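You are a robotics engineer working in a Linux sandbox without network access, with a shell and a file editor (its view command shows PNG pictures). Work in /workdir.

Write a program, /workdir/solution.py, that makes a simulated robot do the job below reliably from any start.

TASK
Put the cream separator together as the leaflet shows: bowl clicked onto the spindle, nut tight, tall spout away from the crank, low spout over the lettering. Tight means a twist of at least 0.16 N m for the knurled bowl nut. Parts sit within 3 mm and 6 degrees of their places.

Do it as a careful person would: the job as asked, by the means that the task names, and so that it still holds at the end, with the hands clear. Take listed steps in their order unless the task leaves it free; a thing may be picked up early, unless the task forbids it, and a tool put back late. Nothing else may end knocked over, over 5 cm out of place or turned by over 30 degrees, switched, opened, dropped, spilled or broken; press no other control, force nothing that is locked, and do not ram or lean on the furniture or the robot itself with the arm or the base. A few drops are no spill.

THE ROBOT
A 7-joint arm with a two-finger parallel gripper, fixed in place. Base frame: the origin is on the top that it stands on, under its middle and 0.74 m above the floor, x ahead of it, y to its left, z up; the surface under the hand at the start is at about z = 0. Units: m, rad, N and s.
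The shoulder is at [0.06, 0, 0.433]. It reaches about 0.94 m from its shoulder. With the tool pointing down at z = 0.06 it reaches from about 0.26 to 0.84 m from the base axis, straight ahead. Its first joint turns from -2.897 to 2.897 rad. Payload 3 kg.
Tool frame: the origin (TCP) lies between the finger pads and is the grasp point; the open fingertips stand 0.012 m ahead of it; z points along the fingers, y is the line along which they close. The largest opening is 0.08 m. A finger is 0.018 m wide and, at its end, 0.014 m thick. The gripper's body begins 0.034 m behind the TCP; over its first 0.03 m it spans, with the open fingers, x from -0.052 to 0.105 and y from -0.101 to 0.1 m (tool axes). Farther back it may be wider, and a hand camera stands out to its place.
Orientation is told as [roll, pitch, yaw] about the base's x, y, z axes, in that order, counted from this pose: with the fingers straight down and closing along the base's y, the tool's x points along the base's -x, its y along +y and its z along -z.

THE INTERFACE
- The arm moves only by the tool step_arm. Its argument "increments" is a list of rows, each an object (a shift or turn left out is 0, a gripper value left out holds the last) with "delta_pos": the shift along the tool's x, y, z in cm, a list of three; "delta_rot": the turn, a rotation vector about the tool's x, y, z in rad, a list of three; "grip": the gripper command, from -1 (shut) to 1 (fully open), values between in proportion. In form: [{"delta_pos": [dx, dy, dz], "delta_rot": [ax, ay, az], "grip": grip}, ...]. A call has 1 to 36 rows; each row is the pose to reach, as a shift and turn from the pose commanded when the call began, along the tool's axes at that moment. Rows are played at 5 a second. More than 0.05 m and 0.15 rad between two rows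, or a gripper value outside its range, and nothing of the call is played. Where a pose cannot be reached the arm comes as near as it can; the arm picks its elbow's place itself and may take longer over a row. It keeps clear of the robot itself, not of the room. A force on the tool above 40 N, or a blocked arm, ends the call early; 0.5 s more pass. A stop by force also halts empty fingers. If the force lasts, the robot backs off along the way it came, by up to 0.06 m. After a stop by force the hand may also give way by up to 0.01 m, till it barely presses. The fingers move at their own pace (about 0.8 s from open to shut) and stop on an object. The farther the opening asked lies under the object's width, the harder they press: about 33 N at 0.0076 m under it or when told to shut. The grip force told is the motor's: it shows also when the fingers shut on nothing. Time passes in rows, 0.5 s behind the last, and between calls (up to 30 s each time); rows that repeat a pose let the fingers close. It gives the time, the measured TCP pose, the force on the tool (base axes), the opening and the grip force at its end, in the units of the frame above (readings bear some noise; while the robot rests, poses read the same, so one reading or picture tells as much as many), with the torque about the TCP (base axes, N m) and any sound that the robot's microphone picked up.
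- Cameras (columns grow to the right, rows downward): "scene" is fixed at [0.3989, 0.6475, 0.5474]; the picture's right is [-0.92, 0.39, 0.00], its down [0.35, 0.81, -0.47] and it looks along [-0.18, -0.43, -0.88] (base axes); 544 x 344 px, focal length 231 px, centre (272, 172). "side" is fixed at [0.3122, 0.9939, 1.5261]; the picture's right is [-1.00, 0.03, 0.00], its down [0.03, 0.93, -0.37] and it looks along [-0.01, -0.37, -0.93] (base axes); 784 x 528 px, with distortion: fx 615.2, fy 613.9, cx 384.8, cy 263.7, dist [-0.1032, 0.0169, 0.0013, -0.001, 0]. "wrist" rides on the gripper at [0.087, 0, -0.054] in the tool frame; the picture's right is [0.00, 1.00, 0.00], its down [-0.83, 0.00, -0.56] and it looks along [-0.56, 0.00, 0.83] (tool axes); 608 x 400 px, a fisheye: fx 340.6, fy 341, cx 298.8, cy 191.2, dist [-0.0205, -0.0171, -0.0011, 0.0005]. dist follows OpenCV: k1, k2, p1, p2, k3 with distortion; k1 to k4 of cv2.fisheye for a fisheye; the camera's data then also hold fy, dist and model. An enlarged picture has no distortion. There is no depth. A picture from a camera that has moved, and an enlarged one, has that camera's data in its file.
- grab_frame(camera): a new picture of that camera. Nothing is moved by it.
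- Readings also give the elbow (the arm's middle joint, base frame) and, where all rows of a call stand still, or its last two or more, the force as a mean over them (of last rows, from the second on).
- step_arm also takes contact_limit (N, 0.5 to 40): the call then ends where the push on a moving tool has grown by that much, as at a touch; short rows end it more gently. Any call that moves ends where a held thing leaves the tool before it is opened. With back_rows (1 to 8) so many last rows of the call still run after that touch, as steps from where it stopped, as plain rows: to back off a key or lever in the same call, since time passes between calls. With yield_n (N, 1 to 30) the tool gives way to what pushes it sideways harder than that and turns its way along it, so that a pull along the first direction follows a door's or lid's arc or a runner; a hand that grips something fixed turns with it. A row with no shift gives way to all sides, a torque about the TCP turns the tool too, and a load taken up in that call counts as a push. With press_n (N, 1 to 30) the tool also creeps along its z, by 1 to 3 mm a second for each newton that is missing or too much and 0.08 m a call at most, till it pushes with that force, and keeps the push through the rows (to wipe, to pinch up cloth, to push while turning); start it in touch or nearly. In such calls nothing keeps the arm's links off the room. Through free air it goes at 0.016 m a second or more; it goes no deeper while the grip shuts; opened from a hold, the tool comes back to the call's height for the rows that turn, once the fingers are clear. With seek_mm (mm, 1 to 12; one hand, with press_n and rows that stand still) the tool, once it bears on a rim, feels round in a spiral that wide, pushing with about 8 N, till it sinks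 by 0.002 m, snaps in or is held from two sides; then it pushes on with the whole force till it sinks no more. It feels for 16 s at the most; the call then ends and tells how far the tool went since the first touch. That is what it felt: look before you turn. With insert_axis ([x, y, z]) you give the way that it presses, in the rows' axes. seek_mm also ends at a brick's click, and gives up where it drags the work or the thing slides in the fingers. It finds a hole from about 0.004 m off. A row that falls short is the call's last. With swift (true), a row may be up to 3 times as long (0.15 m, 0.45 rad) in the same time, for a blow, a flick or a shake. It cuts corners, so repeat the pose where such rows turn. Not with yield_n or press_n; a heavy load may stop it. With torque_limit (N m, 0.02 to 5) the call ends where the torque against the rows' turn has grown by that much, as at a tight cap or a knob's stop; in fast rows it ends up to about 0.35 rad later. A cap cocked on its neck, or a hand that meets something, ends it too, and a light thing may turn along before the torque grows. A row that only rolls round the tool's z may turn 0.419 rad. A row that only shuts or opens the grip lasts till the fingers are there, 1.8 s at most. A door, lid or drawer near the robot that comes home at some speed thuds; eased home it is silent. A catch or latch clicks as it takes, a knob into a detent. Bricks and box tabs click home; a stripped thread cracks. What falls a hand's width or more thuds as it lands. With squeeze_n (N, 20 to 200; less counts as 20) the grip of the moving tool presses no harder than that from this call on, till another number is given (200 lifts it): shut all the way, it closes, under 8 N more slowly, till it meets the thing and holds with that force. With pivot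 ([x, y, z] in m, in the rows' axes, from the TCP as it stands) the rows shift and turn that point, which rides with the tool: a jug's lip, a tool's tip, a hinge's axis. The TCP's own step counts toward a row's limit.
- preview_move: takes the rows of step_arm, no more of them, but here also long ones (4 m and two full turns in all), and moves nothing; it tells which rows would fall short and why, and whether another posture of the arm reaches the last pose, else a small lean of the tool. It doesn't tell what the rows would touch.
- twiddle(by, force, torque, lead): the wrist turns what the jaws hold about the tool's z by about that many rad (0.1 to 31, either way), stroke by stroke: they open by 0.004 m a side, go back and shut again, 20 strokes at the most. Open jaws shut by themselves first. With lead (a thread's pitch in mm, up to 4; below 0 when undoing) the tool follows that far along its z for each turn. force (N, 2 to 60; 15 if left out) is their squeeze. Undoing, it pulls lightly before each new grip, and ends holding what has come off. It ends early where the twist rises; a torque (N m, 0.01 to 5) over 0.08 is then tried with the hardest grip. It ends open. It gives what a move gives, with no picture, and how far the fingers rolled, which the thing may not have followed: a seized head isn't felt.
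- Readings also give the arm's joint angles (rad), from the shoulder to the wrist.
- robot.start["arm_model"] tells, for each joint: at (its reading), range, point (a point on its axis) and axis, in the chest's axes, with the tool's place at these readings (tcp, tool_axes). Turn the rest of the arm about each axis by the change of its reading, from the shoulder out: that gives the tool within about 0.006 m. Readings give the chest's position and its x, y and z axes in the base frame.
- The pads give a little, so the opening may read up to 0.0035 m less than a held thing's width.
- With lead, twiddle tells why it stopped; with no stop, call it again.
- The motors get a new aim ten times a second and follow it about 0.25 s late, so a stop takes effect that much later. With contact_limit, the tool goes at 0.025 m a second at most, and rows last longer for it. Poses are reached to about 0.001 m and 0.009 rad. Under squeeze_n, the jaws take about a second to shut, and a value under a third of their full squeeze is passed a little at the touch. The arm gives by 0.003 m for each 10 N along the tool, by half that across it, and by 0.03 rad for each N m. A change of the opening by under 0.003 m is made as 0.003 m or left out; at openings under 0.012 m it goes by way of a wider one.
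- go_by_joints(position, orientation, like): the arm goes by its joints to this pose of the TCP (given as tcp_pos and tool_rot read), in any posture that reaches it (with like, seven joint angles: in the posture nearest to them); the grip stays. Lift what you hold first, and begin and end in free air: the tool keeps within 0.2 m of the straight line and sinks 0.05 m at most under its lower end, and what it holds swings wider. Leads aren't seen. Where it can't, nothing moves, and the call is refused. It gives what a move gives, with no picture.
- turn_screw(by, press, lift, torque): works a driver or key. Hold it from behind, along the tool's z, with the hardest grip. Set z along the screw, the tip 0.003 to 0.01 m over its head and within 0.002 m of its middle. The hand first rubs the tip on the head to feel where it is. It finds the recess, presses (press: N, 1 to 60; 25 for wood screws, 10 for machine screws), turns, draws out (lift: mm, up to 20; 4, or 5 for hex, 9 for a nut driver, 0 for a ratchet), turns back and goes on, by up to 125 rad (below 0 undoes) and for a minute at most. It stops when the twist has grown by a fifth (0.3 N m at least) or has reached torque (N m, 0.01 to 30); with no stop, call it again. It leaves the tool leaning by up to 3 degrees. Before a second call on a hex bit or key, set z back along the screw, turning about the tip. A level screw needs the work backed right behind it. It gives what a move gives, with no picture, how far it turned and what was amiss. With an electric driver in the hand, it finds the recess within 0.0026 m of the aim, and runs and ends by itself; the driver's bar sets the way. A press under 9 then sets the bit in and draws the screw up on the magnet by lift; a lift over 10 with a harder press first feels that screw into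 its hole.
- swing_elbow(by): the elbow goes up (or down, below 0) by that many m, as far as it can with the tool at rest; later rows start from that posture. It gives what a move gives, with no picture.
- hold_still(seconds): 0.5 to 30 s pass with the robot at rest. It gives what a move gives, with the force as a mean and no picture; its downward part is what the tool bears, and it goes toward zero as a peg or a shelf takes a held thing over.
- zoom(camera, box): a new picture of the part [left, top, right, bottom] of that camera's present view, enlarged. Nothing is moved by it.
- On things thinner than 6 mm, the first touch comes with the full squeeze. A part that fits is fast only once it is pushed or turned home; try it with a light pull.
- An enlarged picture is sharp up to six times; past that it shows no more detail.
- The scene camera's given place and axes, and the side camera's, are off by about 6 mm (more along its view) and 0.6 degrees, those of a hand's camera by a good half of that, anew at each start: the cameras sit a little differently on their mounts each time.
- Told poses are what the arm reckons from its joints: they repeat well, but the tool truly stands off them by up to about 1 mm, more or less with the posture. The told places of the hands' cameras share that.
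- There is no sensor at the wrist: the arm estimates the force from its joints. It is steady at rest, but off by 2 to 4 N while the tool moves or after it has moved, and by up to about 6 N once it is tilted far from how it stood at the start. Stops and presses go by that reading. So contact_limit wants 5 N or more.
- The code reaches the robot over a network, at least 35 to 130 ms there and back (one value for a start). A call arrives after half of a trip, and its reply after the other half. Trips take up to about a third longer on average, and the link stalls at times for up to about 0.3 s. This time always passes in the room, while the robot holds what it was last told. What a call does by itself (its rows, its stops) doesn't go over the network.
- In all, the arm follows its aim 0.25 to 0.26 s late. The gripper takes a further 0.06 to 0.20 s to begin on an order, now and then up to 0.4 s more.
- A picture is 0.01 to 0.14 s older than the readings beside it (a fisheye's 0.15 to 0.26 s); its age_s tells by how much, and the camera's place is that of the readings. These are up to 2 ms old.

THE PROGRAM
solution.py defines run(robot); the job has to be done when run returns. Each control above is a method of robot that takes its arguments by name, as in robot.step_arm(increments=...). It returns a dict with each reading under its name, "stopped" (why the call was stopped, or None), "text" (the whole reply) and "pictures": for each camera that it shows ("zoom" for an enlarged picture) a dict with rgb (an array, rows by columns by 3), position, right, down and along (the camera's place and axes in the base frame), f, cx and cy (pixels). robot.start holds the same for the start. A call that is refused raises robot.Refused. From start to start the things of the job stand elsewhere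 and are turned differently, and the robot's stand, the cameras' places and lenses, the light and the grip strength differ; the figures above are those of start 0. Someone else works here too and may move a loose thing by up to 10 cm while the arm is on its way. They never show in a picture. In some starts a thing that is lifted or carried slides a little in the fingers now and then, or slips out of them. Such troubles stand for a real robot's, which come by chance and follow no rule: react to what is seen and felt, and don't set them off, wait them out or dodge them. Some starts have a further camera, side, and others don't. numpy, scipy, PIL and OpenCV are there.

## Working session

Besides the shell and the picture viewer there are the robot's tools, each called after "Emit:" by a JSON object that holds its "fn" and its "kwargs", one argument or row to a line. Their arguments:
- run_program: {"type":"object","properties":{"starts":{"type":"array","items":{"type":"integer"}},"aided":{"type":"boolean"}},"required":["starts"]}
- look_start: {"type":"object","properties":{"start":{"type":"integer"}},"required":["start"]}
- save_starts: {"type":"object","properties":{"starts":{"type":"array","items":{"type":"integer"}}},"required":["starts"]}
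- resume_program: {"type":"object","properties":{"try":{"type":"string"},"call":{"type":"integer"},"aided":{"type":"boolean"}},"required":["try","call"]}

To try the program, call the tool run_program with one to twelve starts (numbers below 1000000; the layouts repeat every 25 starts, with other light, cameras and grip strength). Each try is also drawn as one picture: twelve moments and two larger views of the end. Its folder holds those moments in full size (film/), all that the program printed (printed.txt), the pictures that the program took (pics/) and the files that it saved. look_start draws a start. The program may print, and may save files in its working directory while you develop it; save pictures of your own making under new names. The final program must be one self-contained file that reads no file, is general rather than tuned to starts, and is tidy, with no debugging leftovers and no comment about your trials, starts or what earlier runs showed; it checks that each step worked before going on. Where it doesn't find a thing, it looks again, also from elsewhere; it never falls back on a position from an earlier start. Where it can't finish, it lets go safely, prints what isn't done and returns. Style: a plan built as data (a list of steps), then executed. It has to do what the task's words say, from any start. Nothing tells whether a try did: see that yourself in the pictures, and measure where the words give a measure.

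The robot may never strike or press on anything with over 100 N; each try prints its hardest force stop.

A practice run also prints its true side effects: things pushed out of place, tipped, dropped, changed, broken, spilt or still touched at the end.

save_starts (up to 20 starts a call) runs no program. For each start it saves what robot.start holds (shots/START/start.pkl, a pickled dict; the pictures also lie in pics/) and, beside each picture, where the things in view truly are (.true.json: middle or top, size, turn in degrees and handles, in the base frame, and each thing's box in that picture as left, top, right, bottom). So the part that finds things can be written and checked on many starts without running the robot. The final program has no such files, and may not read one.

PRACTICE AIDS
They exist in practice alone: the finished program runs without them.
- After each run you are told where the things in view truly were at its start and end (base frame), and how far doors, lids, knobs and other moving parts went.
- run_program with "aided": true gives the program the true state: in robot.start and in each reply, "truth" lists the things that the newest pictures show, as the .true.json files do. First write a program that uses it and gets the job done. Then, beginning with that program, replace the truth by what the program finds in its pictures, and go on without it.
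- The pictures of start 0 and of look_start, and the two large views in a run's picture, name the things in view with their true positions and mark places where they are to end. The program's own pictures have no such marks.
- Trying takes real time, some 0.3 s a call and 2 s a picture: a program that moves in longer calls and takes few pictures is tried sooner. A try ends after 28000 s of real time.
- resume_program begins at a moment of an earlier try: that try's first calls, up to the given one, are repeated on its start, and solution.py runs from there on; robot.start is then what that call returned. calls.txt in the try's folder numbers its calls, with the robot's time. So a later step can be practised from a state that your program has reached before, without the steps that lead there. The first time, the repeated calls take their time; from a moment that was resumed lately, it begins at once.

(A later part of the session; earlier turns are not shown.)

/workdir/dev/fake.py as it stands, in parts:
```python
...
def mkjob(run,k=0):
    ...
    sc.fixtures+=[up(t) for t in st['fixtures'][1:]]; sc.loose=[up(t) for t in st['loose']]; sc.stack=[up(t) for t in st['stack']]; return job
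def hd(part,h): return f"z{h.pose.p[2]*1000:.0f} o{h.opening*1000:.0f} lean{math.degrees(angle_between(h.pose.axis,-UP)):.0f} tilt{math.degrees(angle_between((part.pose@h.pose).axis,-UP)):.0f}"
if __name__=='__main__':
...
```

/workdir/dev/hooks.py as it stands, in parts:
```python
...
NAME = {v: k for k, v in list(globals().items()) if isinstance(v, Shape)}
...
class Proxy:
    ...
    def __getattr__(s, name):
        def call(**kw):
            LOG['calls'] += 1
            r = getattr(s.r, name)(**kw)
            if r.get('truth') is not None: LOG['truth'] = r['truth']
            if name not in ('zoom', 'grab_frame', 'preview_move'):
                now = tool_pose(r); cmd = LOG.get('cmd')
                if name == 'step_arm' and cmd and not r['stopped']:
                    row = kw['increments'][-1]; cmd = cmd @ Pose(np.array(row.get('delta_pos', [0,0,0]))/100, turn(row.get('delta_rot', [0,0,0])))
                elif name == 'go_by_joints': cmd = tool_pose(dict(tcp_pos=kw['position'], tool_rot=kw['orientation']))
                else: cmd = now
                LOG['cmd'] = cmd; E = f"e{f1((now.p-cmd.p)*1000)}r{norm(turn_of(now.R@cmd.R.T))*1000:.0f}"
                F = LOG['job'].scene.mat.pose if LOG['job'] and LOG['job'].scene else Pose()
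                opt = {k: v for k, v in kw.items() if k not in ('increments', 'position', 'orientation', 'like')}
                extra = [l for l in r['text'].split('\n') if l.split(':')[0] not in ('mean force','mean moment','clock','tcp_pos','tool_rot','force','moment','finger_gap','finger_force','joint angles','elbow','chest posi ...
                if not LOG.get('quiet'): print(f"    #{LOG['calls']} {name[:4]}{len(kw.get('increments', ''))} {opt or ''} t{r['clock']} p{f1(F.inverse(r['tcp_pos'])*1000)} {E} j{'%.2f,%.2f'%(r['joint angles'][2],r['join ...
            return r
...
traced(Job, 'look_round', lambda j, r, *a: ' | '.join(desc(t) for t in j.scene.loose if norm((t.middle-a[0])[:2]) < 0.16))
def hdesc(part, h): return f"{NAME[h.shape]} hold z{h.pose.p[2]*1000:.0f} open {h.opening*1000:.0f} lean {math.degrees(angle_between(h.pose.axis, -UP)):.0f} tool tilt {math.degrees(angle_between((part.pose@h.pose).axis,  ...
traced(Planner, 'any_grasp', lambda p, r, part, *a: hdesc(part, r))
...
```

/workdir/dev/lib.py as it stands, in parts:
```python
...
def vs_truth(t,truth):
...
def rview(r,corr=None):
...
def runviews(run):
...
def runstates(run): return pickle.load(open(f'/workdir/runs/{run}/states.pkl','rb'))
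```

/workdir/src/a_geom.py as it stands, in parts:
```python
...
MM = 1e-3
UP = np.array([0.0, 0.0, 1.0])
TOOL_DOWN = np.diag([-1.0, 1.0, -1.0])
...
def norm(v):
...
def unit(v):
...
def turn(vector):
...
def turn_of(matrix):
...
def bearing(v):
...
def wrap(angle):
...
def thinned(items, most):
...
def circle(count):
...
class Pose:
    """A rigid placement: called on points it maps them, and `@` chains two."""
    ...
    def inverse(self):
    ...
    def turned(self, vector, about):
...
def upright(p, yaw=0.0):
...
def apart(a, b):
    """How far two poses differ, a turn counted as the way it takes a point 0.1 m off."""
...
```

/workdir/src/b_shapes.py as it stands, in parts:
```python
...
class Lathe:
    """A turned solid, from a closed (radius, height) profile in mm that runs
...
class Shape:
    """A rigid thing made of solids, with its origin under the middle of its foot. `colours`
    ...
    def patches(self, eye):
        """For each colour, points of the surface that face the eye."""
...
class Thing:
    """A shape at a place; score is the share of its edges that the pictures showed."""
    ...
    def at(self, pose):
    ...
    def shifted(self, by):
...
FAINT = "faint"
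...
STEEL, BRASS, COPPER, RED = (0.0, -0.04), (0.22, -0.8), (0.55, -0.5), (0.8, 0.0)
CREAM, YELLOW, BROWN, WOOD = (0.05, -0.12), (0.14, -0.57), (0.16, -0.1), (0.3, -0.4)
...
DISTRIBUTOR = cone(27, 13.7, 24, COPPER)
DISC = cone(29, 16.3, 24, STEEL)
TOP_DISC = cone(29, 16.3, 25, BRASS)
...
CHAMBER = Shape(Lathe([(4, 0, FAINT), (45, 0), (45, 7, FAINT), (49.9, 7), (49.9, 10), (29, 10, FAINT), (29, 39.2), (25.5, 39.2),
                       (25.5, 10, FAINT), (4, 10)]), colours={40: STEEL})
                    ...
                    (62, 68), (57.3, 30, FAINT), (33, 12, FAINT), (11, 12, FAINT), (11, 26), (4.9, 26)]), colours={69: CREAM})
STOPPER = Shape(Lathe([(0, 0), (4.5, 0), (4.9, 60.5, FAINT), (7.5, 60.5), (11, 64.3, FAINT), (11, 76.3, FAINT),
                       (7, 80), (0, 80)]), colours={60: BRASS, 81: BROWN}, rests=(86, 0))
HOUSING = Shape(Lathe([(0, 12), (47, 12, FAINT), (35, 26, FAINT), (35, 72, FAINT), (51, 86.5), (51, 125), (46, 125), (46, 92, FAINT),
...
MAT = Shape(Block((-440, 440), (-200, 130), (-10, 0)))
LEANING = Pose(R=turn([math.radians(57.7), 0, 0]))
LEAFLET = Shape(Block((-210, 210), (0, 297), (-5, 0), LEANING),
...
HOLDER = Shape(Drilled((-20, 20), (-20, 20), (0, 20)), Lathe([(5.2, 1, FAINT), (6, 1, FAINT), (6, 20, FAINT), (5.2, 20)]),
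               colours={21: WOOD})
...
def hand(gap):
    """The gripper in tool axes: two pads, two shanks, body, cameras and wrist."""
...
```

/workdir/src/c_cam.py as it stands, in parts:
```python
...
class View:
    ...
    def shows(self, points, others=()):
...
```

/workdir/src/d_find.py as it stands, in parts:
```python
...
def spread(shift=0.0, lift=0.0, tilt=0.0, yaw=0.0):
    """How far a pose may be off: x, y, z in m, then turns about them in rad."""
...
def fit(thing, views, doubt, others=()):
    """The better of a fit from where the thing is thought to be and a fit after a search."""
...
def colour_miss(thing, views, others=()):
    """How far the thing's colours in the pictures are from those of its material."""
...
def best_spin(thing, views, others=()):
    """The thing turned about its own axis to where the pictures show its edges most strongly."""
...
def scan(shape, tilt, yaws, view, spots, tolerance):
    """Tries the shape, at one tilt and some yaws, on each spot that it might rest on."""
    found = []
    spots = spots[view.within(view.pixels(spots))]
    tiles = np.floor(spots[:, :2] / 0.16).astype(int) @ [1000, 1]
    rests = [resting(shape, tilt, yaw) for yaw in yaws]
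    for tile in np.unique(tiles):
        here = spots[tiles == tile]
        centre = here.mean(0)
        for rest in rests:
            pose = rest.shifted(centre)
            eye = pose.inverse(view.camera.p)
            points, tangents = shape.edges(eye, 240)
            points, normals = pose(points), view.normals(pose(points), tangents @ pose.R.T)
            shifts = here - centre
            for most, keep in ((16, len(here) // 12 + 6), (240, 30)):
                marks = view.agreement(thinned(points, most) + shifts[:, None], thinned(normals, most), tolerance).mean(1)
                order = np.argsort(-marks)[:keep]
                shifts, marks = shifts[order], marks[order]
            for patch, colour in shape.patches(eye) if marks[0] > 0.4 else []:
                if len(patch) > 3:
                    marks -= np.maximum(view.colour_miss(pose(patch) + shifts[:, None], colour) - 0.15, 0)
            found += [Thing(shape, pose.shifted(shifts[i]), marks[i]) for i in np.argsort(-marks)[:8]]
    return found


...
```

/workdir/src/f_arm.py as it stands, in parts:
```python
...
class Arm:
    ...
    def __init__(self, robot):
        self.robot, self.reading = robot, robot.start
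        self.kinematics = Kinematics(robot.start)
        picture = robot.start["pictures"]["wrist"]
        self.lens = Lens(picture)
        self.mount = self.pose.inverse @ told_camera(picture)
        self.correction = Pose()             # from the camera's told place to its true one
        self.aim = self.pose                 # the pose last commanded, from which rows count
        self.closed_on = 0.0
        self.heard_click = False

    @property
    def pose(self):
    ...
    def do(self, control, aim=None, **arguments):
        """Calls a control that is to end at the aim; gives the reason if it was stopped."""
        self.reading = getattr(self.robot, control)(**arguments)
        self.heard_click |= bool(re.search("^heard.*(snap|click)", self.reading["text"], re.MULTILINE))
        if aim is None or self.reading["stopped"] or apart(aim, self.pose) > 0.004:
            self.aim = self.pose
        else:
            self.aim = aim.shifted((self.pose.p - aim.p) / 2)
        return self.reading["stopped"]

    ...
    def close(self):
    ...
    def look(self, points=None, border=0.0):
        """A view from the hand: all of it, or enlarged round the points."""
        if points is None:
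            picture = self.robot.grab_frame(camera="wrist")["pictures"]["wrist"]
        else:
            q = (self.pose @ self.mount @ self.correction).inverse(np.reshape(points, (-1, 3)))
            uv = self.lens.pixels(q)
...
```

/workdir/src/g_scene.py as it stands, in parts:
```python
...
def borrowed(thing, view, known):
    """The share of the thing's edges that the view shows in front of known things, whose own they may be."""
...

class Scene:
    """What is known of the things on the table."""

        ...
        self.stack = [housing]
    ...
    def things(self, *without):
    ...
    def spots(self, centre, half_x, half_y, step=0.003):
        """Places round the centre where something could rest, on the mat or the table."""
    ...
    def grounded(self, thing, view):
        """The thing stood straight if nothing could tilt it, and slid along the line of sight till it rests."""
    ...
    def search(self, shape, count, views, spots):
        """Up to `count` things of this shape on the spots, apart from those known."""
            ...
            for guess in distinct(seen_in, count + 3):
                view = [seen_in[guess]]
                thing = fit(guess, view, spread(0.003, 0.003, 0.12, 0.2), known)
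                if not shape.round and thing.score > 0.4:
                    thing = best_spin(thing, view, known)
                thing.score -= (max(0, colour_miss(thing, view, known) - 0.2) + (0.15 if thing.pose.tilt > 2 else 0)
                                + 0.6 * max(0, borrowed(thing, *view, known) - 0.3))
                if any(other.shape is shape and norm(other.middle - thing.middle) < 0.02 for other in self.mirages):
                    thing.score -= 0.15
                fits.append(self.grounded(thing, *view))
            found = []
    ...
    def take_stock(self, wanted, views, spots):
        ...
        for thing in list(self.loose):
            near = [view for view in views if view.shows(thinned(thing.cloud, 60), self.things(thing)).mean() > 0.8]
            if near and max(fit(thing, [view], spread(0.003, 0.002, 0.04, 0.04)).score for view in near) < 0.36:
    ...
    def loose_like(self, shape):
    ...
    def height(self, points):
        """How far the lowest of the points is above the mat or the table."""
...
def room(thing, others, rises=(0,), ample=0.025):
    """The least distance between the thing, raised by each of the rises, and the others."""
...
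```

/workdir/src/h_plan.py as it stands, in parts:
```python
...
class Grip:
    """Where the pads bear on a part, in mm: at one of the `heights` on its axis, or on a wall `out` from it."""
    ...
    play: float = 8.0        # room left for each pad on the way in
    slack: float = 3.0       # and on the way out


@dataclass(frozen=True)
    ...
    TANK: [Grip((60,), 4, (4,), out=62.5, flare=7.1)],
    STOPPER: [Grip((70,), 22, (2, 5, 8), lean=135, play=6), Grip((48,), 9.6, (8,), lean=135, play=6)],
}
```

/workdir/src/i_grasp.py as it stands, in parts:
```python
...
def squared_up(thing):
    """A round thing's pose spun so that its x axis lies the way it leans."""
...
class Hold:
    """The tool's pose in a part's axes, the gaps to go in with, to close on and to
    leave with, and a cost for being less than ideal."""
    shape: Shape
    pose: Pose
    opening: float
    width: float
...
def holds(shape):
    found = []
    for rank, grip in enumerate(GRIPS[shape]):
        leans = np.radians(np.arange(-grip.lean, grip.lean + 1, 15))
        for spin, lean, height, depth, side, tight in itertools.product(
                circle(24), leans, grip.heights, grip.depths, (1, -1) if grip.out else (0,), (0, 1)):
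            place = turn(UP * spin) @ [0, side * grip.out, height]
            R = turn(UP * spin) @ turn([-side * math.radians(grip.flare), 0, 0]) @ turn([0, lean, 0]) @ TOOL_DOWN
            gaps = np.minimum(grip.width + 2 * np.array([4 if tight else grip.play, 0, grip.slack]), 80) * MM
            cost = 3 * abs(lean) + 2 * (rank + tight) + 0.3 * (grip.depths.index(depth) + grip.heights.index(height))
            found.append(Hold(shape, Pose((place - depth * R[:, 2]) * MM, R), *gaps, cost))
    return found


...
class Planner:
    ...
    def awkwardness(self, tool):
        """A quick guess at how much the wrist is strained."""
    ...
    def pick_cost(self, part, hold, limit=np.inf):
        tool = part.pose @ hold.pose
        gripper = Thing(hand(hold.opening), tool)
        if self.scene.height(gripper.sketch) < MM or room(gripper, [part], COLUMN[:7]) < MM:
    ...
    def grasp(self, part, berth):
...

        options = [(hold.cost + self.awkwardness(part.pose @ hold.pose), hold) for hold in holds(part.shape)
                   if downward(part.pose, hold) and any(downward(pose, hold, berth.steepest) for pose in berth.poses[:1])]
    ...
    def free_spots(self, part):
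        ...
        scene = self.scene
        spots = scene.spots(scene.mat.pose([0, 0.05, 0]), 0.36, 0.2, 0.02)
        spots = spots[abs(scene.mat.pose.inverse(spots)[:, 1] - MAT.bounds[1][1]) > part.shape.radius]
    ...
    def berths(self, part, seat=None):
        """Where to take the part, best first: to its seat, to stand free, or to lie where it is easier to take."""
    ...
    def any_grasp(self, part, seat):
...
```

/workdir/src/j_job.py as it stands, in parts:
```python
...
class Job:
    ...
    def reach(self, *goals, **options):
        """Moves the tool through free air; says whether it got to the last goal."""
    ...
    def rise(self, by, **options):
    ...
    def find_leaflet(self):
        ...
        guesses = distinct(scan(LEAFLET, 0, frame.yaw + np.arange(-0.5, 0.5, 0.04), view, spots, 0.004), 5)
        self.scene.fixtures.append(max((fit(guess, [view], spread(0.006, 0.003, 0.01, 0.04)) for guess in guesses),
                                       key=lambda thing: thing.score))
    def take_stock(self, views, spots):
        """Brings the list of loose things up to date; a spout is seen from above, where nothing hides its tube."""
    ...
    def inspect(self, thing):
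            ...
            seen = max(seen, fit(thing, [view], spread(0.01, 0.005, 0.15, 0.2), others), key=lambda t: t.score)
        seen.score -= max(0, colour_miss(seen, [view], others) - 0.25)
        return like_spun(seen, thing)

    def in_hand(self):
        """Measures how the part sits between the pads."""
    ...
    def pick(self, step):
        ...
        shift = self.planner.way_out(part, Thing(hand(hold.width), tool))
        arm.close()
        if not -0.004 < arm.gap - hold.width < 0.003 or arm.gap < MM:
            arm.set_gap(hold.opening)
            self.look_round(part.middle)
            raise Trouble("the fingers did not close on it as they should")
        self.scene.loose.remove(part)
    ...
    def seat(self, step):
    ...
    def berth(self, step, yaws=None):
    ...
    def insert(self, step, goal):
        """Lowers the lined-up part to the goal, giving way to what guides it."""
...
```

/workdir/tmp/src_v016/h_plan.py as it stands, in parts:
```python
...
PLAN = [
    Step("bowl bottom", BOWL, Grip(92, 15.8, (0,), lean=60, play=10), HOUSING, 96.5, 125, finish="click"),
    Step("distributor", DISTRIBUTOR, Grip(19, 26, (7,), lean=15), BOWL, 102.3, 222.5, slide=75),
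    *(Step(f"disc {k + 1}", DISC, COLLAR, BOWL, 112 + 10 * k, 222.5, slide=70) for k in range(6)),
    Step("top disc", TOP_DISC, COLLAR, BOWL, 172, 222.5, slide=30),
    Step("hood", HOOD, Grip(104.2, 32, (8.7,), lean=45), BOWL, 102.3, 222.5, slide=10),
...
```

```bash
cd /workdir && cp -r src tmp/src_v021 && python3 - <<'EOF'
import re
def sub(f,a,b):
    s=open(f).read(); assert s.count(a)==1,(f,a,s.count(a)); open(f,'w').write(s.replace(a,b))
B='src/b_shapes.py'
sub(B,'''STOPPER = Shape(Lathe([(0, 0), (4.5, 0), (4.9, 60.5, FAINT), (7.5, 60.5), (11, 64.3, FAINT), (11, 76.3, FAINT),
                       (7, 80), (0, 80)]), colours={60: BRASS, 81: BROWN}, rests=(86, 0))''',
'''STOPPER = Shape(Lathe([(0, 0), (3, 0), (4.5, 2.1, FAINT), (4.9, 60.3, FAINT), (7.7, 60.3), (10.9, 64.2, FAINT), (10.9, 76.3),
                       (7, 80), (0, 80)]), colours={60: BRASS, 81: BROWN}, rests=(86, 0))''')
sub(B,'LEANING = Pose(R=turn([math.radians(57.7), 0, 0]))','LEANING = Pose(UP * 0.009, turn([math.radians(59.4), 0, 0]))')
D='src/d_find.py'
sub(D,'''            for patch, colour in shape.patches(eye) if marks[0] > 0.4 else []:
                if len(patch) > 3:
                    marks -= np.maximum(view.colour_miss(pose(patch) + shifts[:, None], colour) - 0.15, 0)
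            found += [Thing(shape, pose.shifted(shifts[i]), marks[i]) for i in np.argsort(-marks)[:8]]
''','''            if marks[0] < 0.3:
                continue
            for patch, colour in shape.patches(eye):
                if len(patch) > 3:
                    marks -= np.maximum(view.colour_miss(pose(patch) + shifts[:, None], colour) - 0.15, 0)
            found += [Thing(shape, pose.shifted(shifts[i]), marks[i]) for i in np.argsort(-marks)[:8]]
''')
G='src/g_scene.py'
sub(G,'''                view = [seen_in[guess]]
                thing = fit(guess, view, spread(0.003, 0.003, 0.12, 0.2), known)
                if not shape.round and thing.score > 0.4:
                    thing = best_spin(thing, view, known)
                thing.score -= (max(0, colour_miss(thing, view, known) - 0.2) + (0.15 if thing.pose.tilt > 2 else 0)
                                + 0.6 * max(0, borrowed(thing, *view, known) - 0.3))
''','''                view, showing = seen_in[guess], views_of(guess, views, known)
                thing = fit(guess, [view], spread(0.003, 0.003, 0.12, 0.2), known)
                if not shape.round and thing.score > 0.4:
                    thing = best_spin(thing, [view], known)
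                if len(showing) > 1:
                    thing = fit(thing, showing, spread(0.002, 0.003, 0.08, 0.05), known)
                thing.score -= (max(0, colour_miss(thing, [view], known) - 0.2) + (0.15 if thing.pose.tilt > 2 else 0)
                                + 0.6 * max(0, borrowed(thing, view, known) - 0.3))
''')
sub(G,"fits.append(self.grounded(thing, *view))","fits.append(self.grounded(thing, view))")
sub(G,'''class Scene:
''','''def views_of(thing, views, others):
    """Those of the views that show most of the thing."""
    return [view for view in views if view.shows(thinned(thing.cloud, 60), others).mean() > 0.8]


class Scene:
''')
sub(G,"near = [view for view in views if view.shows(thinned(thing.cloud, 60), self.things(thing)).mean() > 0.8]","near = views_of(thing, views, self.things(thing))")
J='src/j_job.py'
sub(J,"spread(0.006, 0.003, 0.01, 0.04)) for guess in guesses)","spread(0.006, 0.001, 0.005, 0.04)) for guess in guesses)")
EOF
cat > tmp/s6.py <<'EOF'
exec(open('/workdir/dev/fake.py').read().split("if __name__")[0])
for run in sys.argv[1:]:
    job=mkjob(run); V=runviews(run); calls=runstates(run)[0]['calls']; sc=job.scene; F=sc.mat.pose; old=sc.loose; sc.loose=[]
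    rs=[r for r in V if 17<r['call']<=calls]; i=[k for k,r in enumerate(rs) if r['pic'].get('model')=='fisheye'][-1]
    rs=rs[i+1:i+6]; views=[rview(r) for r in rs]; truth=[x for r in rs for x in r['truth']]
    t0=time.time(); sc.take_stock([s.shape for s in PLAN]+[HOLDER],views,sc.spots(F([0,0.04,0]),0.62,0.28)); print(run,len(sc.loose),f'{time.time()-t0:.0f}s')
    out=[]
    for t in sc.loose:
        e=vs_truth(t,truth); o=min([o for o in old if o.shape is t.shape],key=lambda o:norm(o.middle-t.middle),default=None)
        out.append(f"{NAME[t.shape].split()[-1]} {t.score:.2f}({o.score if o else 0:.2f}) "+(f"e{norm(e[0]):.1f}/{e[1]:.0f}" if e else f"t{math.degrees(t.pose.tilt):.0f}"))
    print('   ',' | '.join(out),flush=True)
EOF
(python3 tmp/s6.py 021_start{0,1,2,3} > tmp/o1.txt 2>&1 & python3 tmp/s6.py 021_start{6,7,8,9} > tmp/o2.txt 2>&1; wait); cat tmp/o1.txt tmp/o2.txt
```

```text
021_start0 18 66s
    tank 0.75(0.78) e1.3/0 | chamber 0.84(0.92) e1.3/0 | spout 0.81(0.84) e1.0/0 | spout 0.80(0.83) e1.0/1 | disc 0.84(0.87) e1.4/0 | disc 0.84(0.82) e1.5/0 | disc 0.83(0.83) e0.6/0 | disc 0.79(0.83) e1.4/0 | disc 0.76(0.76) e0.8/2 | disc 0.74(0.76) e0.7/1 | disc 0.82(0.80) e1.9/0 | distributor 0.79(0.76) e0.6/0 | float 0.72(0.79) e1.2/0 | holder 0.76(0.84) t0 | hood 0.80(0.83) e1.8/0 | bottom 0.62(0.66) e1.8/0 | nut 0.72(0.78) t0 | stopper 0.61(0.57) e1.8/2
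021_start1 18 68s
    tank 0.67(0.63) e1.3/0 | chamber 0.77(0.89) e1.4/0 | spout 0.75(0.81) e1.4/0 | spout 0.74(0.84) e1.5/-1 | disc 0.80(0.81) e1.0/0 | disc 0.79(0.76) e1.3/0 | disc 0.78(0.75) e0.9/0 | disc 0.76(0.77) e1.4/0 | disc 0.67(0.79) e1.1/0 | disc 0.64(0.77) e3.3/3 | disc 0.73(0.71) e1.7/0 | distributor 0.71(0.74) e0.9/1 | float 0.65(0.66) e1.8/0 | holder 0.67(0.78) t0 | hood 0.58(0.58) e0.5/0 | bottom 0.72(0.76) e1.1/0 | nut 0.75(0.78) t17 | stopper 0.56(0.59) e0.9/-1
021_start2 18 51s
    tank 0.65(0.63) e1.5/0 | chamber 0.80(0.91) e1.8/0 | spout 0.81(0.83) e1.8/0 | spout 0.72(0.73) e1.9/-1 | disc 0.81(0.81) e2.1/1 | disc 0.80(0.80) e1.7/1 | disc 0.79(0.76) e1.2/0 | disc 0.76(0.79) e1.6/0 | disc 0.74(0.78) e1.5/0 | disc 0.73(0.80) e1.8/0 | disc 0.78(0.76) e1.7/0 | distributor 0.77(0.75) e1.5/0 | float 0.54(0.57) e4.4/12 | holder 0.76(0.79) t0 | hood 0.79(0.75) e2.3/0 | bottom 0.76(0.75) e0.6/0 | nut 0.77(0.77) t0 | stopper 0.63(0.58) e3.1/4
021_start3 18 60s
    tank 0.64(0.76) e0.6/0 | chamber 0.79(0.89) e1.0/0 | spout 0.79(0.81) e1.5/0 | spout 0.78(0.84) e1.9/-0 | disc 0.85(0.82) e1.0/0 | disc 0.84(0.84) e1.6/0 | disc 0.81(0.86) e1.8/0 | disc 0.81(0.80) e1.5/0 | disc 0.80(0.88) e1.0/1 | disc 0.68(0.85) e1.4/0 | disc 0.77(0.78) e1.5/0 | distributor 0.72(0.72) e2.5/0 | float 0.52(0.68) e6.7/107 | holder 0.65(0.75) t0 | hood 0.72(0.82) e2.5/0 | bottom 0.61(0.57) e1.2/-0 | nut 0.62(0.75) t0 | stopper 0.54(0.00) e1.9/0
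021_start6 18 125s
    tank 0.60(0.71) e4.2/0 | chamber 0.68(0.91) e1.6/0 | spout 0.75(0.78) e2.3/0 | spout 0.75(0.83) e2.8/1 | disc 0.78(0.81) e3.0/0 | disc 0.75(0.81) e2.8/0 | disc 0.67(0.77) e6.7/0 | disc 0.66(0.81) e2.6/0 | disc 0.63(0.80) e4.1/0 | disc 0.59(0.78) e6.3/3 | disc 0.77(0.80) e2.4/0 | distributor 0.72(0.74) e2.0/1 | float 0.43(0.56) e7.6/16 | holder 0.61(0.79) t0 | hood 0.70(0.69) e3.0/1 | bottom 0.59(0.66) e2.7/0 | nut 0.52(0.84) t0 | stopper 0.41(0.50) e7.8/-7
021_start7 18 42s
    tank 0.66(0.61) e1.2/0 | chamber 0.78(0.89) e2.2/0 | spout 0.74(0.77) e1.7/0 | spout 0.67(0.72) e0.7/-0 | disc 0.72(0.73) e2.7/0 | disc 0.71(0.78) e1.9/0 | disc 0.69(0.71) e3.5/0 | disc 0.68(0.76) e2.4/1 | disc 0.67(0.66) e3.1/0 | disc 0.66(0.67) e2.3/0 | disc 0.67(0.65) e1.7/0 | distributor 0.66(0.66) e1.1/2 | float 0.69(0.75) e2.8/0 | holder 0.77(0.78) t0 | hood 0.61(0.67) e3.7/1 | bottom 0.66(0.68) e0.8/0 | nut 0.66(0.78) t27 | stopper 0.53(0.52) e4.6/2
021_start8 18 59s
    tank 0.71(0.72) e1.3/0 | chamber 0.83(0.91) e2.2/0 | spout 0.85(0.84) e0.9/0 | spout 0.79(0.83) e0.8/-0 | disc 0.85(0.87) e1.8/0 | disc 0.84(0.85) e1.0/0 | disc 0.83(0.82) e1.3/0 | disc 0.83(0.81) e1.4/0 | disc 0.81(0.83) e0.6/1 | disc 0.80(0.84) e1.3/0 | disc 0.78(0.79) e1.2/0 | distributor 0.78(0.78) e1.3/0 | float 0.67(0.74) e2.7/2 | holder 0.77(0.83) t0 | hood 0.81(0.81) e0.8/0 | bottom 0.60(0.57) e0.9/-0 | nut 0.45(0.55) t70 | stopper 0.49(0.00) e8.6/16
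021_start9 18 56s
    tank 0.63(0.78) e6.7/0 | chamber 0.74(0.93) e3.0/0 | spout 0.88(0.85) e2.4/0 | spout 0.79(0.85) e1.8/-0 | disc 0.87(0.83) e3.1/0 | disc 0.86(0.86) e2.8/0 | disc 0.84(0.82) e2.2/1 | disc 0.75(0.85) e3.9/1 | disc 0.72(0.79) e2.1/1 | disc 0.69(0.86) e4.2/1 | disc 0.83(0.83) e3.1/0 | distributor 0.80(0.80) e3.2/0 | float 0.49(0.67) e5.7/14 | holder 0.60(0.83) t0 | hood 0.77(0.71) e1.8/0 | bottom 0.54(0.58) e3.1/-0 | nut 0.78(0.84) t16 | stopper 0.60(0.61) e1.2/0
```

```bash
cd /workdir && cat > tmp/s7.py <<'EOF'
exec(open('/workdir/dev/fake.py').read().split("if __name__")[0])
for run in sys.argv[1:]:
    job=mkjob(run); V=runviews(run); st=runstates(run)[0]; calls=st['calls']; sc=job.scene; F=sc.mat.pose
    rs=[r for r in V if 17<r['call']<=calls]; i=[k for k,r in enumerate(rs) if r['pic'].get('model')=='fisheye'][-1]
    print(run,'corr',st['corr'][0]*1000,turn_of(st['corr'][1])*1000)
    for r in rs[i+1:i+6]:
        v=rview(r); E=[]
        for t in sc.loose:
            if t.shape in (DISC,TOP_DISC,DISTRIBUTOR,CHAMBER) and t.pose.tilt<0.01 and views_of(t,[v],sc.things(t)):
                e=vs_truth(t,r['truth'])
                if not e or norm(e[0])>10: continue
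                t0=t.shifted(-e[0]*MM*[1,1,0]); f=fit(t0,[v],spread(0.003,0,0,0),sc.things(t))
                a=unit(v.camera.inverse(f.middle)); b=unit(v.camera.inverse(t0.middle)); E.append((a-b)[:2]*1000)
        if E: print('   ',r['call'],len(E),'ang err mrad',np.mean(E,0).round(1),np.std(E,0).round(1))
EOF
python3 tmp/s7.py 021_start{0,6,7,9}; grep -h find_housing runs/021_start{0,6,7,9}/printed.txt; head -30 runs/021_start6/printed.txt | cut -c1-150
```

```text
021_start0 corr [ 2.554 -0.612  1.484] [ 1.921  7.532 -0.151]
    28 3 ang err mrad [-1.3 -0.2] [0.3 0.5]
    30 3 ang err mrad [-0.9 -1.9] [0.6 0.2]
    32 4 ang err mrad [ 0.6 -1.6] [0.6 1. ]
    34 3 ang err mrad [ 0.  -0.1] [0.3 0.2]
    39 3 ang err mrad [ 1.9 -1.4] [0.3 0.4]
021_start6 corr [ 1.871 -1.298  1.205] [ 4.388 -2.6   -0.177]
    26 1 ang err mrad [-2.1  0.4] [0. 0.]
    28 4 ang err mrad [-7.9 -7.1] [0.4 1.2]
    30 6 ang err mrad [-2.7 -2.9] [0.5 0.8]
    32 5 ang err mrad [-3.6 -3.2] [0.1 0.7]
    37 2 ang err mrad [-2.3 -1.7] [0.1 0.2]
021_start7 corr [-3.03   0.412 -2.13 ] [ 0.936 -1.788 -2.751]
    26 2 ang err mrad [-3.6  1.2] [0.1 0.6]
    28 3 ang err mrad [-2.4  0. ] [0.2 1.3]
    30 5 ang err mrad [-4.7 -0.2] [0.7 0.9]
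    32 3 ang err mrad [-1.3  0.9] [0.5 1. ]
    37 2 ang err mrad [-0.6  1. ] [0.4 0.5]
021_start9 corr [ 2.337 -2.058 -3.464] [-1.189 -1.387 -2.691]
    28 2 ang err mrad [-7.7  7.5] [0.2 0.3]
    30 3 ang err mrad [-4.8 -2.1] [0.8 0.9]
    32 5 ang err mrad [-3.1  2.4] [0.1 0.4]
    34 4 ang err mrad [-2.5  4.4] [0.4 0.9]
    39 2 ang err mrad [0.3 3.3] [0.1 0.2]
  find_housing (54.4s): [0.251 0.364 0.009] 2.357 corr [2.6 -0.6 1.5] [1.9 7.5 -0.2]
  find_housing (42.8s): [0.384 0.179 0.01 ] 1.571 corr [1.9 -1.3 1.2] [4.4 -2.6 -0.2]
  find_housing (43.9s): [0.287 0.329 0.01 ] 2.357 corr [-3.0 0.4 -2.1] [0.9 -1.8 -2.8]
  find_housing (48.2s): [0.386 0.18  0.009] 1.567 corr [2.3 -2.1 -3.5] [-1.2 -1.4 -2.7]
    #1 step1  t0.8 p[425.4 -144.6 376.2] e[0.0 0.0 0.0]r0 j-0.12,-0.06 F[-0.1 0.0 -0.1] g79.9/0 
    #2 go_b0  t3.0 p[490.3 -194.8 515.4] e[0.4 0.2 -0.1]r4 j-0.01,0.00 F[0.4 0.3 -0.8] g79.9/0 
    #4 go_b0  t6.4 p[428.9 117.4 312.3] e[0.2 0.0 -0.1]r4 j0.07,0.57 F[0.2 0.2 -0.8] g79.9/0 
    #7 go_b0  t8.8 p[298.4 254.7 300.3] e[-0.3 0.6 -0.1]r1 j0.04,0.02 F[0.1 -0.1 -1.4] g79.9/0 
    #9 go_b0  t11.7 p[442.6 217.0 298.8] e[0.0 -0.0 0.6]r6 j-0.05,0.00 F[0.6 0.0 0.6] g79.9/0 
    #12 go_b0  t14.3 p[330.3 127.4 462.1] e[-0.5 0.1 -0.3]r2 j0.05,0.04 F[1.0 0.7 -1.3] g79.9/0 
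    #14 go_b0  t17.1 p[431.9 83.3 300.2] e[0.2 -0.2 -0.2]r2 j0.03,0.01 F[-0.4 0.4 1.2] g79.9/0 
    #17 go_b0  t19.6 p[385.5 180.7 300.4] e[-0.1 0.2 0.0]r2 j0.06,-0.66 F[-0.5 0.0 0.8] g79.9/0 
    #19 go_b0  t23.6 p[439.5 211.1 301.0] e[0.1 -0.5 -0.3]r6 j-0.02,-0.00 F[0.0 1.0 -0.6] g79.9/0 
  find_housing (42.8s): [0.384 0.179 0.01 ] 1.571 corr [1.9 -1.3 1.2] [4.4 -2.6 -0.2]
    #22 go_b0  t33.4 p[317.3 256.6 505.8] e[-0.1 -0.2 0.1]r1 j0.22,-0.02 F[-0.3 1.2 -1.3] g79.9/0 
    #24 step1  t36.5 p[317.4 256.4 505.8] e[0.1 -0.1 0.1]r1 j0.22,-0.02 F[-0.3 1.2 -1.2] g79.9/0 
    #25 step6  t38.3 p[334.6 72.1 457.4] e[0.2 0.1 0.1]r2 j0.09,-0.01 F[-2.4 0.4 -0.6] g79.9/0 
    #27 step5  t40.1 p[241.6 3.1 436.1] e[0.3 -0.9 0.4]r3 j0.01,-0.00 F[0.5 2.8 0.9] g79.9/0 
    #29 step8  t42.5 p[14.7 -3.2 435.4] e[-0.5 -0.2 -0.2]r6 j-0.20,-0.03 F[1.2 0.6 1.2] g79.9/0 
    #31 step11  t45.5 p[-223.4 -7.0 435.8] e[-0.7 -0.3 -0.0]r7 j-0.48,-0.14 F[1.4 0.7 -0.2] g79.9/0 
    #33 step13  t48.9 p[-457.7 -1.6 435.7] e[-0.2 -0.1 -0.1]r5 j-0.80,-0.08 F[0.2 0.3 -0.6] g79.9/0 
    #34 step2  t49.9 p[-457.3 -1.8 496.1] e[-0.0 0.3 0.1]r5 j-0.82,-0.11 F[1.0 0.5 -0.6] g79.9/0 
    #35 go_b0  t52.3 p[-457.6 -1.9 495.7] e[0.5 0.3 -0.1]r5 j0.04,0.00 F[0.7 1.3 -0.8] g79.9/0 
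    #36 step6  t54.1 p[-458.2 -1.1 435.9] e[-0.0 -0.1 -0.0]r3 j0.03,0.00 F[0.8 0.3 0.5] g79.9/0 
    #38 step11  t87.0 p[-299.7 -77.3 267.3] e[-0.4 0.2 -0.9]r5 j0.22,-0.02 F[-0.2 0.4 -0.8] g79.9/0 
  spin@39: LOW_SPOUT [-289.4 -49.2 0.3] tilt 0.4 yaw 180 s0.78 err [-0.6 -0.1 0.1] true tilt 0 was -0 off
    #40 step6  t89.7 p[-327.4 68.0 293.5] e[-0.3 -0.1 -0.1]r3 j0.13,0.04 F[-0.1 -0.5 -1.1] g79.9/0 
  spin@41: TALL_SPOUT [-311.3 92.5 -0.4] tilt 1.6 yaw 164 s0.83 err [-1.0 -1.1 -0.3] true tilt 0 was -0 off
  survey (279.0s): 
     LEAFLET [320.5 204.5 -6.3] tilt 1.1 yaw 8 s0.57
     TANK [355.7 48.7 0.0] tilt 0.0 yaw -93 s0.71 err [0.7 -0.1 0.3] true tilt 0
     CHAMBER [204.5 -46.1 0.0] tilt 0.0 yaw -90 s0.91 err [0.5 -6.2 -0.1] true tilt 0
     LOW_SPOUT [-289.4 -49.2 0.3] tilt 0.4 yaw 180 s0.78 err [-0.6 -0.1 0.1] true tilt 0
     TALL_SPOUT [-311.3 92.5 -0.4] tilt 1.6 yaw 164 s0.83 err [-1.0 -1.1 -0.3] true tilt 0
```

```bash
cd /workdir && cat > tmp/s8.py <<'EOF'
exec(open('/workdir/dev/lib.py').read())
for s in (0,1,2,3,6,7,8,9):
    V=runviews(f'021_start{s}'); print(s,[r['pic'].get('age_s') for r in V[:20]])
print(V[3]['pic'].keys())
EOF
python3 tmp/s8.py; sed -n 1,40p runs/021_start9/calls.txt | cut -c1-100
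```

```text
0 [0.193, 0.186, 0.203, 0.207, 0.187, 0.199, 0.212, 0.193, 0.191, 0.195, 0.195, 0.188, 0.192, 0.185, 0.202, 0.192, 0.186, 0.191, 0.195, 0.2]
1 [0.204, 0.187, 0.202, 0.191, 0.197, 0.183, 0.193, 0.189, 0.212, 0.192, 0.207, 0.181, 0.194, 0.192, 0.191, 0.205, 0.196, 0.183, 0.21, 0.197]
2 [0.187, 0.194, 0.197, 0.182, 0.214, 0.207, 0.205, 0.19, 0.207, 0.182, 0.182, 0.199, 0.206, 0.188, 0.213, 0.188, 0.19, 0.184, 0.205, 0.206]
3 [0.237, 0.24, 0.226, 0.233, 0.226, 0.246, 0.232, 0.236, 0.245, 0.252, 0.243, 0.253, 0.25, 0.235, 0.239, 0.228, 0.237, 0.234, 0.242, 0.249]
6 [0.233, 0.225, 0.249, 0.248, 0.249, 0.229, 0.226, 0.226, 0.253, 0.239, 0.233, 0.247, 0.225, 0.225, 0.229, 0.229, 0.237, 0.229, 0.241, 0.235]
7 [0.231, 0.233, 0.246, 0.253, 0.239, 0.246, 0.252, 0.245, 0.244, 0.254, 0.242, 0.248, 0.258, 0.229, 0.232, 0.245, 0.257, 0.231, 0.227, 0.255]
8 [0.173, 0.188, 0.182, 0.199, 0.186, 0.189, 0.196, 0.179, 0.183, 0.179, 0.173, 0.198, 0.194, 0.198, 0.191, 0.198, 0.177, 0.169, 0.196, 0.168]
9 [0.222, 0.222, 0.242, 0.242, 0.242, 0.248, 0.238, 0.235, 0.245, 0.235, 0.232, 0.222, 0.235, 0.229, 0.239, 0.222, 0.246, 0.219, 0.249, 0.226]
dict_keys(['position', 'right', 'down', 'along', 'f', 'cx', 'cy', 'age_s'])
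1 0.8 s step_arm
2 2.9 s go_by_joints
3 3.0 s grab_frame
4 5.9 s go_by_joints
5 6.0 s grab_frame
6 9.2 s go_by_joints
7 9.2 s zoom
8 9.3 s zoom
9 11.3 s go_by_joints
10 11.3 s zoom
11 14.1 s go_by_joints
12 14.2 s zoom
13 14.2 s zoom
14 16.4 s go_by_joints
15 16.5 s zoom
16 19.1 s go_by_joints
17 19.2 s zoom
18 19.3 s zoom
19 21.4 s go_by_joints
20 21.4 s zoom
21 25.2 s go_by_joints
22 25.3 s zoom
23 25.4 s zoom
24 34.9 s go_by_joints
25 34.9 s grab_frame
26 37.8 s step_arm
27 39.6 s step_arm
28 39.6 s zoom
29 41.2 s step_arm
30 41.3 s zoom
31 43.8 s step_arm
32 43.9 s zoom
33 46.9 s step_arm
34 46.9 s zoom
35 50.3 s step_arm
36 51.3 s step_arm
37 53.8 s go_by_joints
38 55.5 s step_arm
39 55.5 s zoom
40 88.3 s step_arm
```

```bash
cd /workdir && cat > dev/sub.py <<'EOF'
def sub(f,a,b):
    f={'a':'a_geom','b':'b_shapes','c':'c_cam','d':'d_find','e':'e_kin','f':'f_arm','g':'g_scene','h':'h_plan','i':'i_grasp','j':'j_job'}.get(f,f)
    f=f if '/' in f else f'/workdir/src/{f}.py'
    s=open(f).read(); assert s.count(a)==1,(f,a,s.count(a)); open(f,'w').write(s.replace(a,b))
EOF
python3 - <<'EOF'
import sys; sys.path.insert(0,'dev')
from sub import sub
sub('g',"(0.15 if thing.pose.tilt > 2 else 0)","(0.15 if tilt > 2 else 0)")
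sub('f','''        """A view from the hand: all of it, or enlarged round the points."""
''','''        """A view from the hand once it has settled: all of it, or enlarged round the points."""
        if not self.settled:
            self.do("hold_still", self.aim, seconds=0.5)
''')
sub('f','''        self.heard_click = False

''','''        self.heard_click = self.settled = False

''')
sub('f','''        self.heard_click |= bool''','''        self.settled = control == "hold_still"
        self.heard_click |= bool''')
sub('h','''    slack: float = 3.0       # and on the way out
''','''    slack: float = 3.0       # and on the way out
    skews: tuple = (0,)      # degrees through which the closing pads may swivel a lying part
''')
sub('h','''    STOPPER: [Grip((70,), 22, (2, 5, 8), lean=135, play=6), Grip((48,), 9.6, (8,), lean=135, play=6)],
''','''    STOPPER: [Grip((70, 75), 22, (3, 6, 9), lean=135, play=6),
              Grip((46, 30, 14), 9.6, (8.5, 11), lean=135, play=6, skews=(0, -25, 25, -45, 45))],
''')
sub('i','''    """The tool's pose in a part's axes, the gaps to go in with, to close on and to
    leave with, and a cost for being less than ideal."""
    shape: Shape
    pose: Pose
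''','''    """The tool's pose in a part's axes before and after closing, the gaps to go in with,
    to close on and to leave with, and a cost for being less than ideal."""
    shape: Shape
    entry: Pose
    pose: Pose
''')
sub('i','''        for spin, lean, height, depth, side, tight in itertools.product(
                circle(24), leans, grip.heights, grip.depths, (1, -1) if grip.out else (0,), (0, 1)):
            place = turn(UP * spin) @ [0, side * grip.out, height]
            R = turn(UP * spin) @ turn([-side * math.radians(grip.flare), 0, 0]) @ turn([0, lean, 0]) @ TOOL_DOWN
            gaps = np.minimum(grip.width + 2 * np.array([4 if tight else grip.play, 0, grip.slack]), 80) * MM
            cost = 3 * abs(lean) + 2 * (rank + tight) + 0.3 * (grip.depths.index(depth) + grip.heights.index(height))
            found.append(Hold(shape, Pose((place - depth * R[:, 2]) * MM, R), *gaps, cost))
    return found
''','''        for lean, height, depth, side, skew, tight in itertools.product(
                leans, grip.heights, grip.depths, (1, -1) if grip.out else (0,), np.radians(grip.skews), (0, 1)):
            place = np.array([0, side * grip.out, height]) * MM
            pose = Pose(place, turn([-side * math.radians(grip.flare), 0, 0]) @ turn([0, lean, 0]) @ TOOL_DOWN) @ Pose(-UP * depth * MM)
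            span = (grip.width + 22 * abs(math.sin(skew))) / math.cos(skew)
            gaps = np.minimum([span + 2 * (4 if tight else grip.play), grip.width, grip.width + 2 * grip.slack], 80) * MM
            cost = 3 * abs(lean) + 8 * abs(skew) + 2 * (rank + tight) + 0.3 * (grip.depths.index(depth) + grip.heights.index(height))
            found += [Hold(shape, spin @ pose.turned([skew, 0, 0], place), spin @ pose, *gaps, cost) for spin in spins]
    return found
''')
sub('i','''    found = []
    for rank''','''    found, spins = [], [upright([0, 0, 0], yaw) for yaw in circle(24)]
    for rank''')
sub('i','''        tool = part.pose @ hold.pose
        gripper = Thing(hand(hold.opening), tool)''','''        tool = part.pose @ hold.entry
        gripper = Thing(hand(hold.opening), tool)''')
sub('i',"options = [(hold.cost + self.awkwardness(part.pose @ hold.pose), hold)","options = [(hold.cost + self.awkwardness(part.pose @ hold.entry), hold)")
sub('j','''                tool = part.pose @ hold.pose
                planner.tried''','''                tool = part.pose @ hold.entry
                planner.tried''')
sub('j','''        tool = part.pose @ hold.pose
        self.reach(tool.shifted''','''        tool = part.pose @ hold.entry
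        self.reach(tool.shifted''')
sub('j','''        arm.close()
        if not''','''        arm.close()
        if arm.gap > hold.width + 0.003 and apart(hold.entry, hold.pose) > 0.01:
            self.rise(0.02, pace=0.005)
            arm.close()
        if not''')
sub('i',"spots = scene.spots(scene.mat.pose([0, 0.05, 0]), 0.36, 0.2, 0.02)","spots = scene.spots(scene.mat.pose([0, 0.06, 0]), 0.36, 0.18, 0.02)")
sub('j','''        seen.score -= max(0, colour_miss(seen, [view], others) - 0.25)
''','''        seen.score -= max(0, colour_miss(seen, [view], others) - 0.25)
        if seen.pose.tilt > 1 and abs(self.scene.height(seen.cloud)) < 0.005:
            seen = self.scene.grounded(seen, view)
''')
sub('/workdir/dev/hooks.py',"if name not in ('zoom', 'grab_frame', 'preview_move'):","if name not in ('zoom', 'grab_frame', 'preview_move', 'hold_still'):")
sub('/workdir/dev/hooks.py',"f\"{NAME[h.shape]} hold z{h.pose.p[2]*1000:.0f} open","f\"{NAME[h.shape]} hold z{h.pose.p[2]*1000:.0f} skew {math.degrees(norm(turn_of(h.entry.R@h.pose.R.T))):.0f} open")
sub('/workdir/dev/fake.py',"f\"z{h.pose.p[2]*1000:.0f} o","f\"z{h.pose.p[2]*1000:.0f} sk{math.degrees(norm(turn_of(h.entry.R@h.pose.R.T))):.0f} o")
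EOF
cat > tmp/s9.py <<'EOF'
exec(open('/workdir/dev/fake.py').read().split("if __name__")[0])
for s,c,tilt in ((1,[-0.013,0.319,0.018],85),(6,[0.218,0.355,0.009],84),(7,[0.056,0.353,0.009],84),(8,[-0.12,0.336,0.009],84),(9,[0.243,0.309,0.013],94)):
    if str(s) not in sys.argv[1:]: continue
    run=f'021_start{s}'; job=mkjob(run); V=runviews(run); calls=runstates(run)[0]['calls']; sc=job.scene; pl=job.planner; F=sc.mat.pose
    rs=[r for r in V if 17<r['call']<=calls]; i=[k for k,r in enumerate(rs) if r['pic'].get('model')=='fisheye'][-1]
    views=[rview(r) for r in rs[i:i+4]]; L=sc.fixtures[1]; L=L.at(upright(L.pose.p*[1,1,0],L.pose.yaw)); sc.fixtures[1]=fit(L,views,spread(0.006,0.001,0.005,0.03))
    sc.loose=[t for t in sc.loose if t.shape is not STOPPER]; st=sc.search(STOPPER,1,views[1:],sc.spots(np.array(c),0.1,0.1))[0]
    R=turn(UP*bearing(st.pose.axis))@turn([0,math.radians(tilt),0]); st=Thing(STOPPER,Pose(np.array(c)-R[:,2]*0.04,R)); st=st.shifted(-UP*sc.height(st.cloud))
    sc.loose=sc.loose_like(HOLDER)+[st]
    for step in PLAN[:-1]: sc.stack.append(Thing(step.shape,job.seat(step)))
    print(s,'room to leaflet',room(st,sc.fixtures[1:]),'holder',room(st,sc.loose[:1]),'dir',math.degrees(wrap(bearing(st.pose.axis)-sc.fixtures[1].pose.yaw)))
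    part=st; seat=job.berth(PLAN[-1])
    for it in range(3):
        t0=time.time(); h=pl.any_grasp(part,seat); print('  ',hd(part,h) if h else None,f'{time.time()-t0:.0f}s',h and pl.pick_cost(part,h))
        if not h: break
        sc.loose.remove(part)
        for b in pl.berths(part,seat):
            c2,g=pl.place(part,h,b)
            if g: break
        if b is seat: print('   seat',c2); break
        part=squared_up(part.at(g)); sc.loose.append(part); print('   park',F.inverse(g.p)*1000,f'{time.time()-t0:.0f}s')
EOF
(python3 tmp/s9.py 1 6 9 > tmp/o1.txt 2>&1 & python3 tmp/s9.py 7 8 > tmp/o2.txt 2>&1; wait); cat tmp/o1.txt tmp/o2.txt
```

```text
1 room to leaflet 0.025 holder 0.0008953376941332261 dir 166.52122581923777
   z14 sk45 o48 lean90 tilt5 19s 1.2904520892428488
   park [376.259  16.658   6.122] 27s
   z76 sk0 o34 lean45 tilt41 1s 0.31381164606441075
   seat 1.087462548217132
6 room to leaflet -0.002768372675112693 holder 0.025 dir 155.12181364056804
   None 3s None
9 room to leaflet 0.025 holder 0.025 dir 25.975740382129814
   z20 sk25 o33 lean60 tilt37 18s 0.015264899258950203
   park [-164.643 -101.504   12.443] 29s
   z72 sk0 o34 lean45 tilt41 1s 0.15139561883959174
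   seat 1.0132368014605753
7 room to leaflet -0.002428861761944239 holder 0.025 dir 13.051111635764046
   None 2s None
8 room to leaflet 0.0006944985522129337 holder 0.025 dir -81.0880738481452
   z75 sk0 o34 lean60 tilt24 1s 0.5920444690056822
   seat 1.7875707310403777
```

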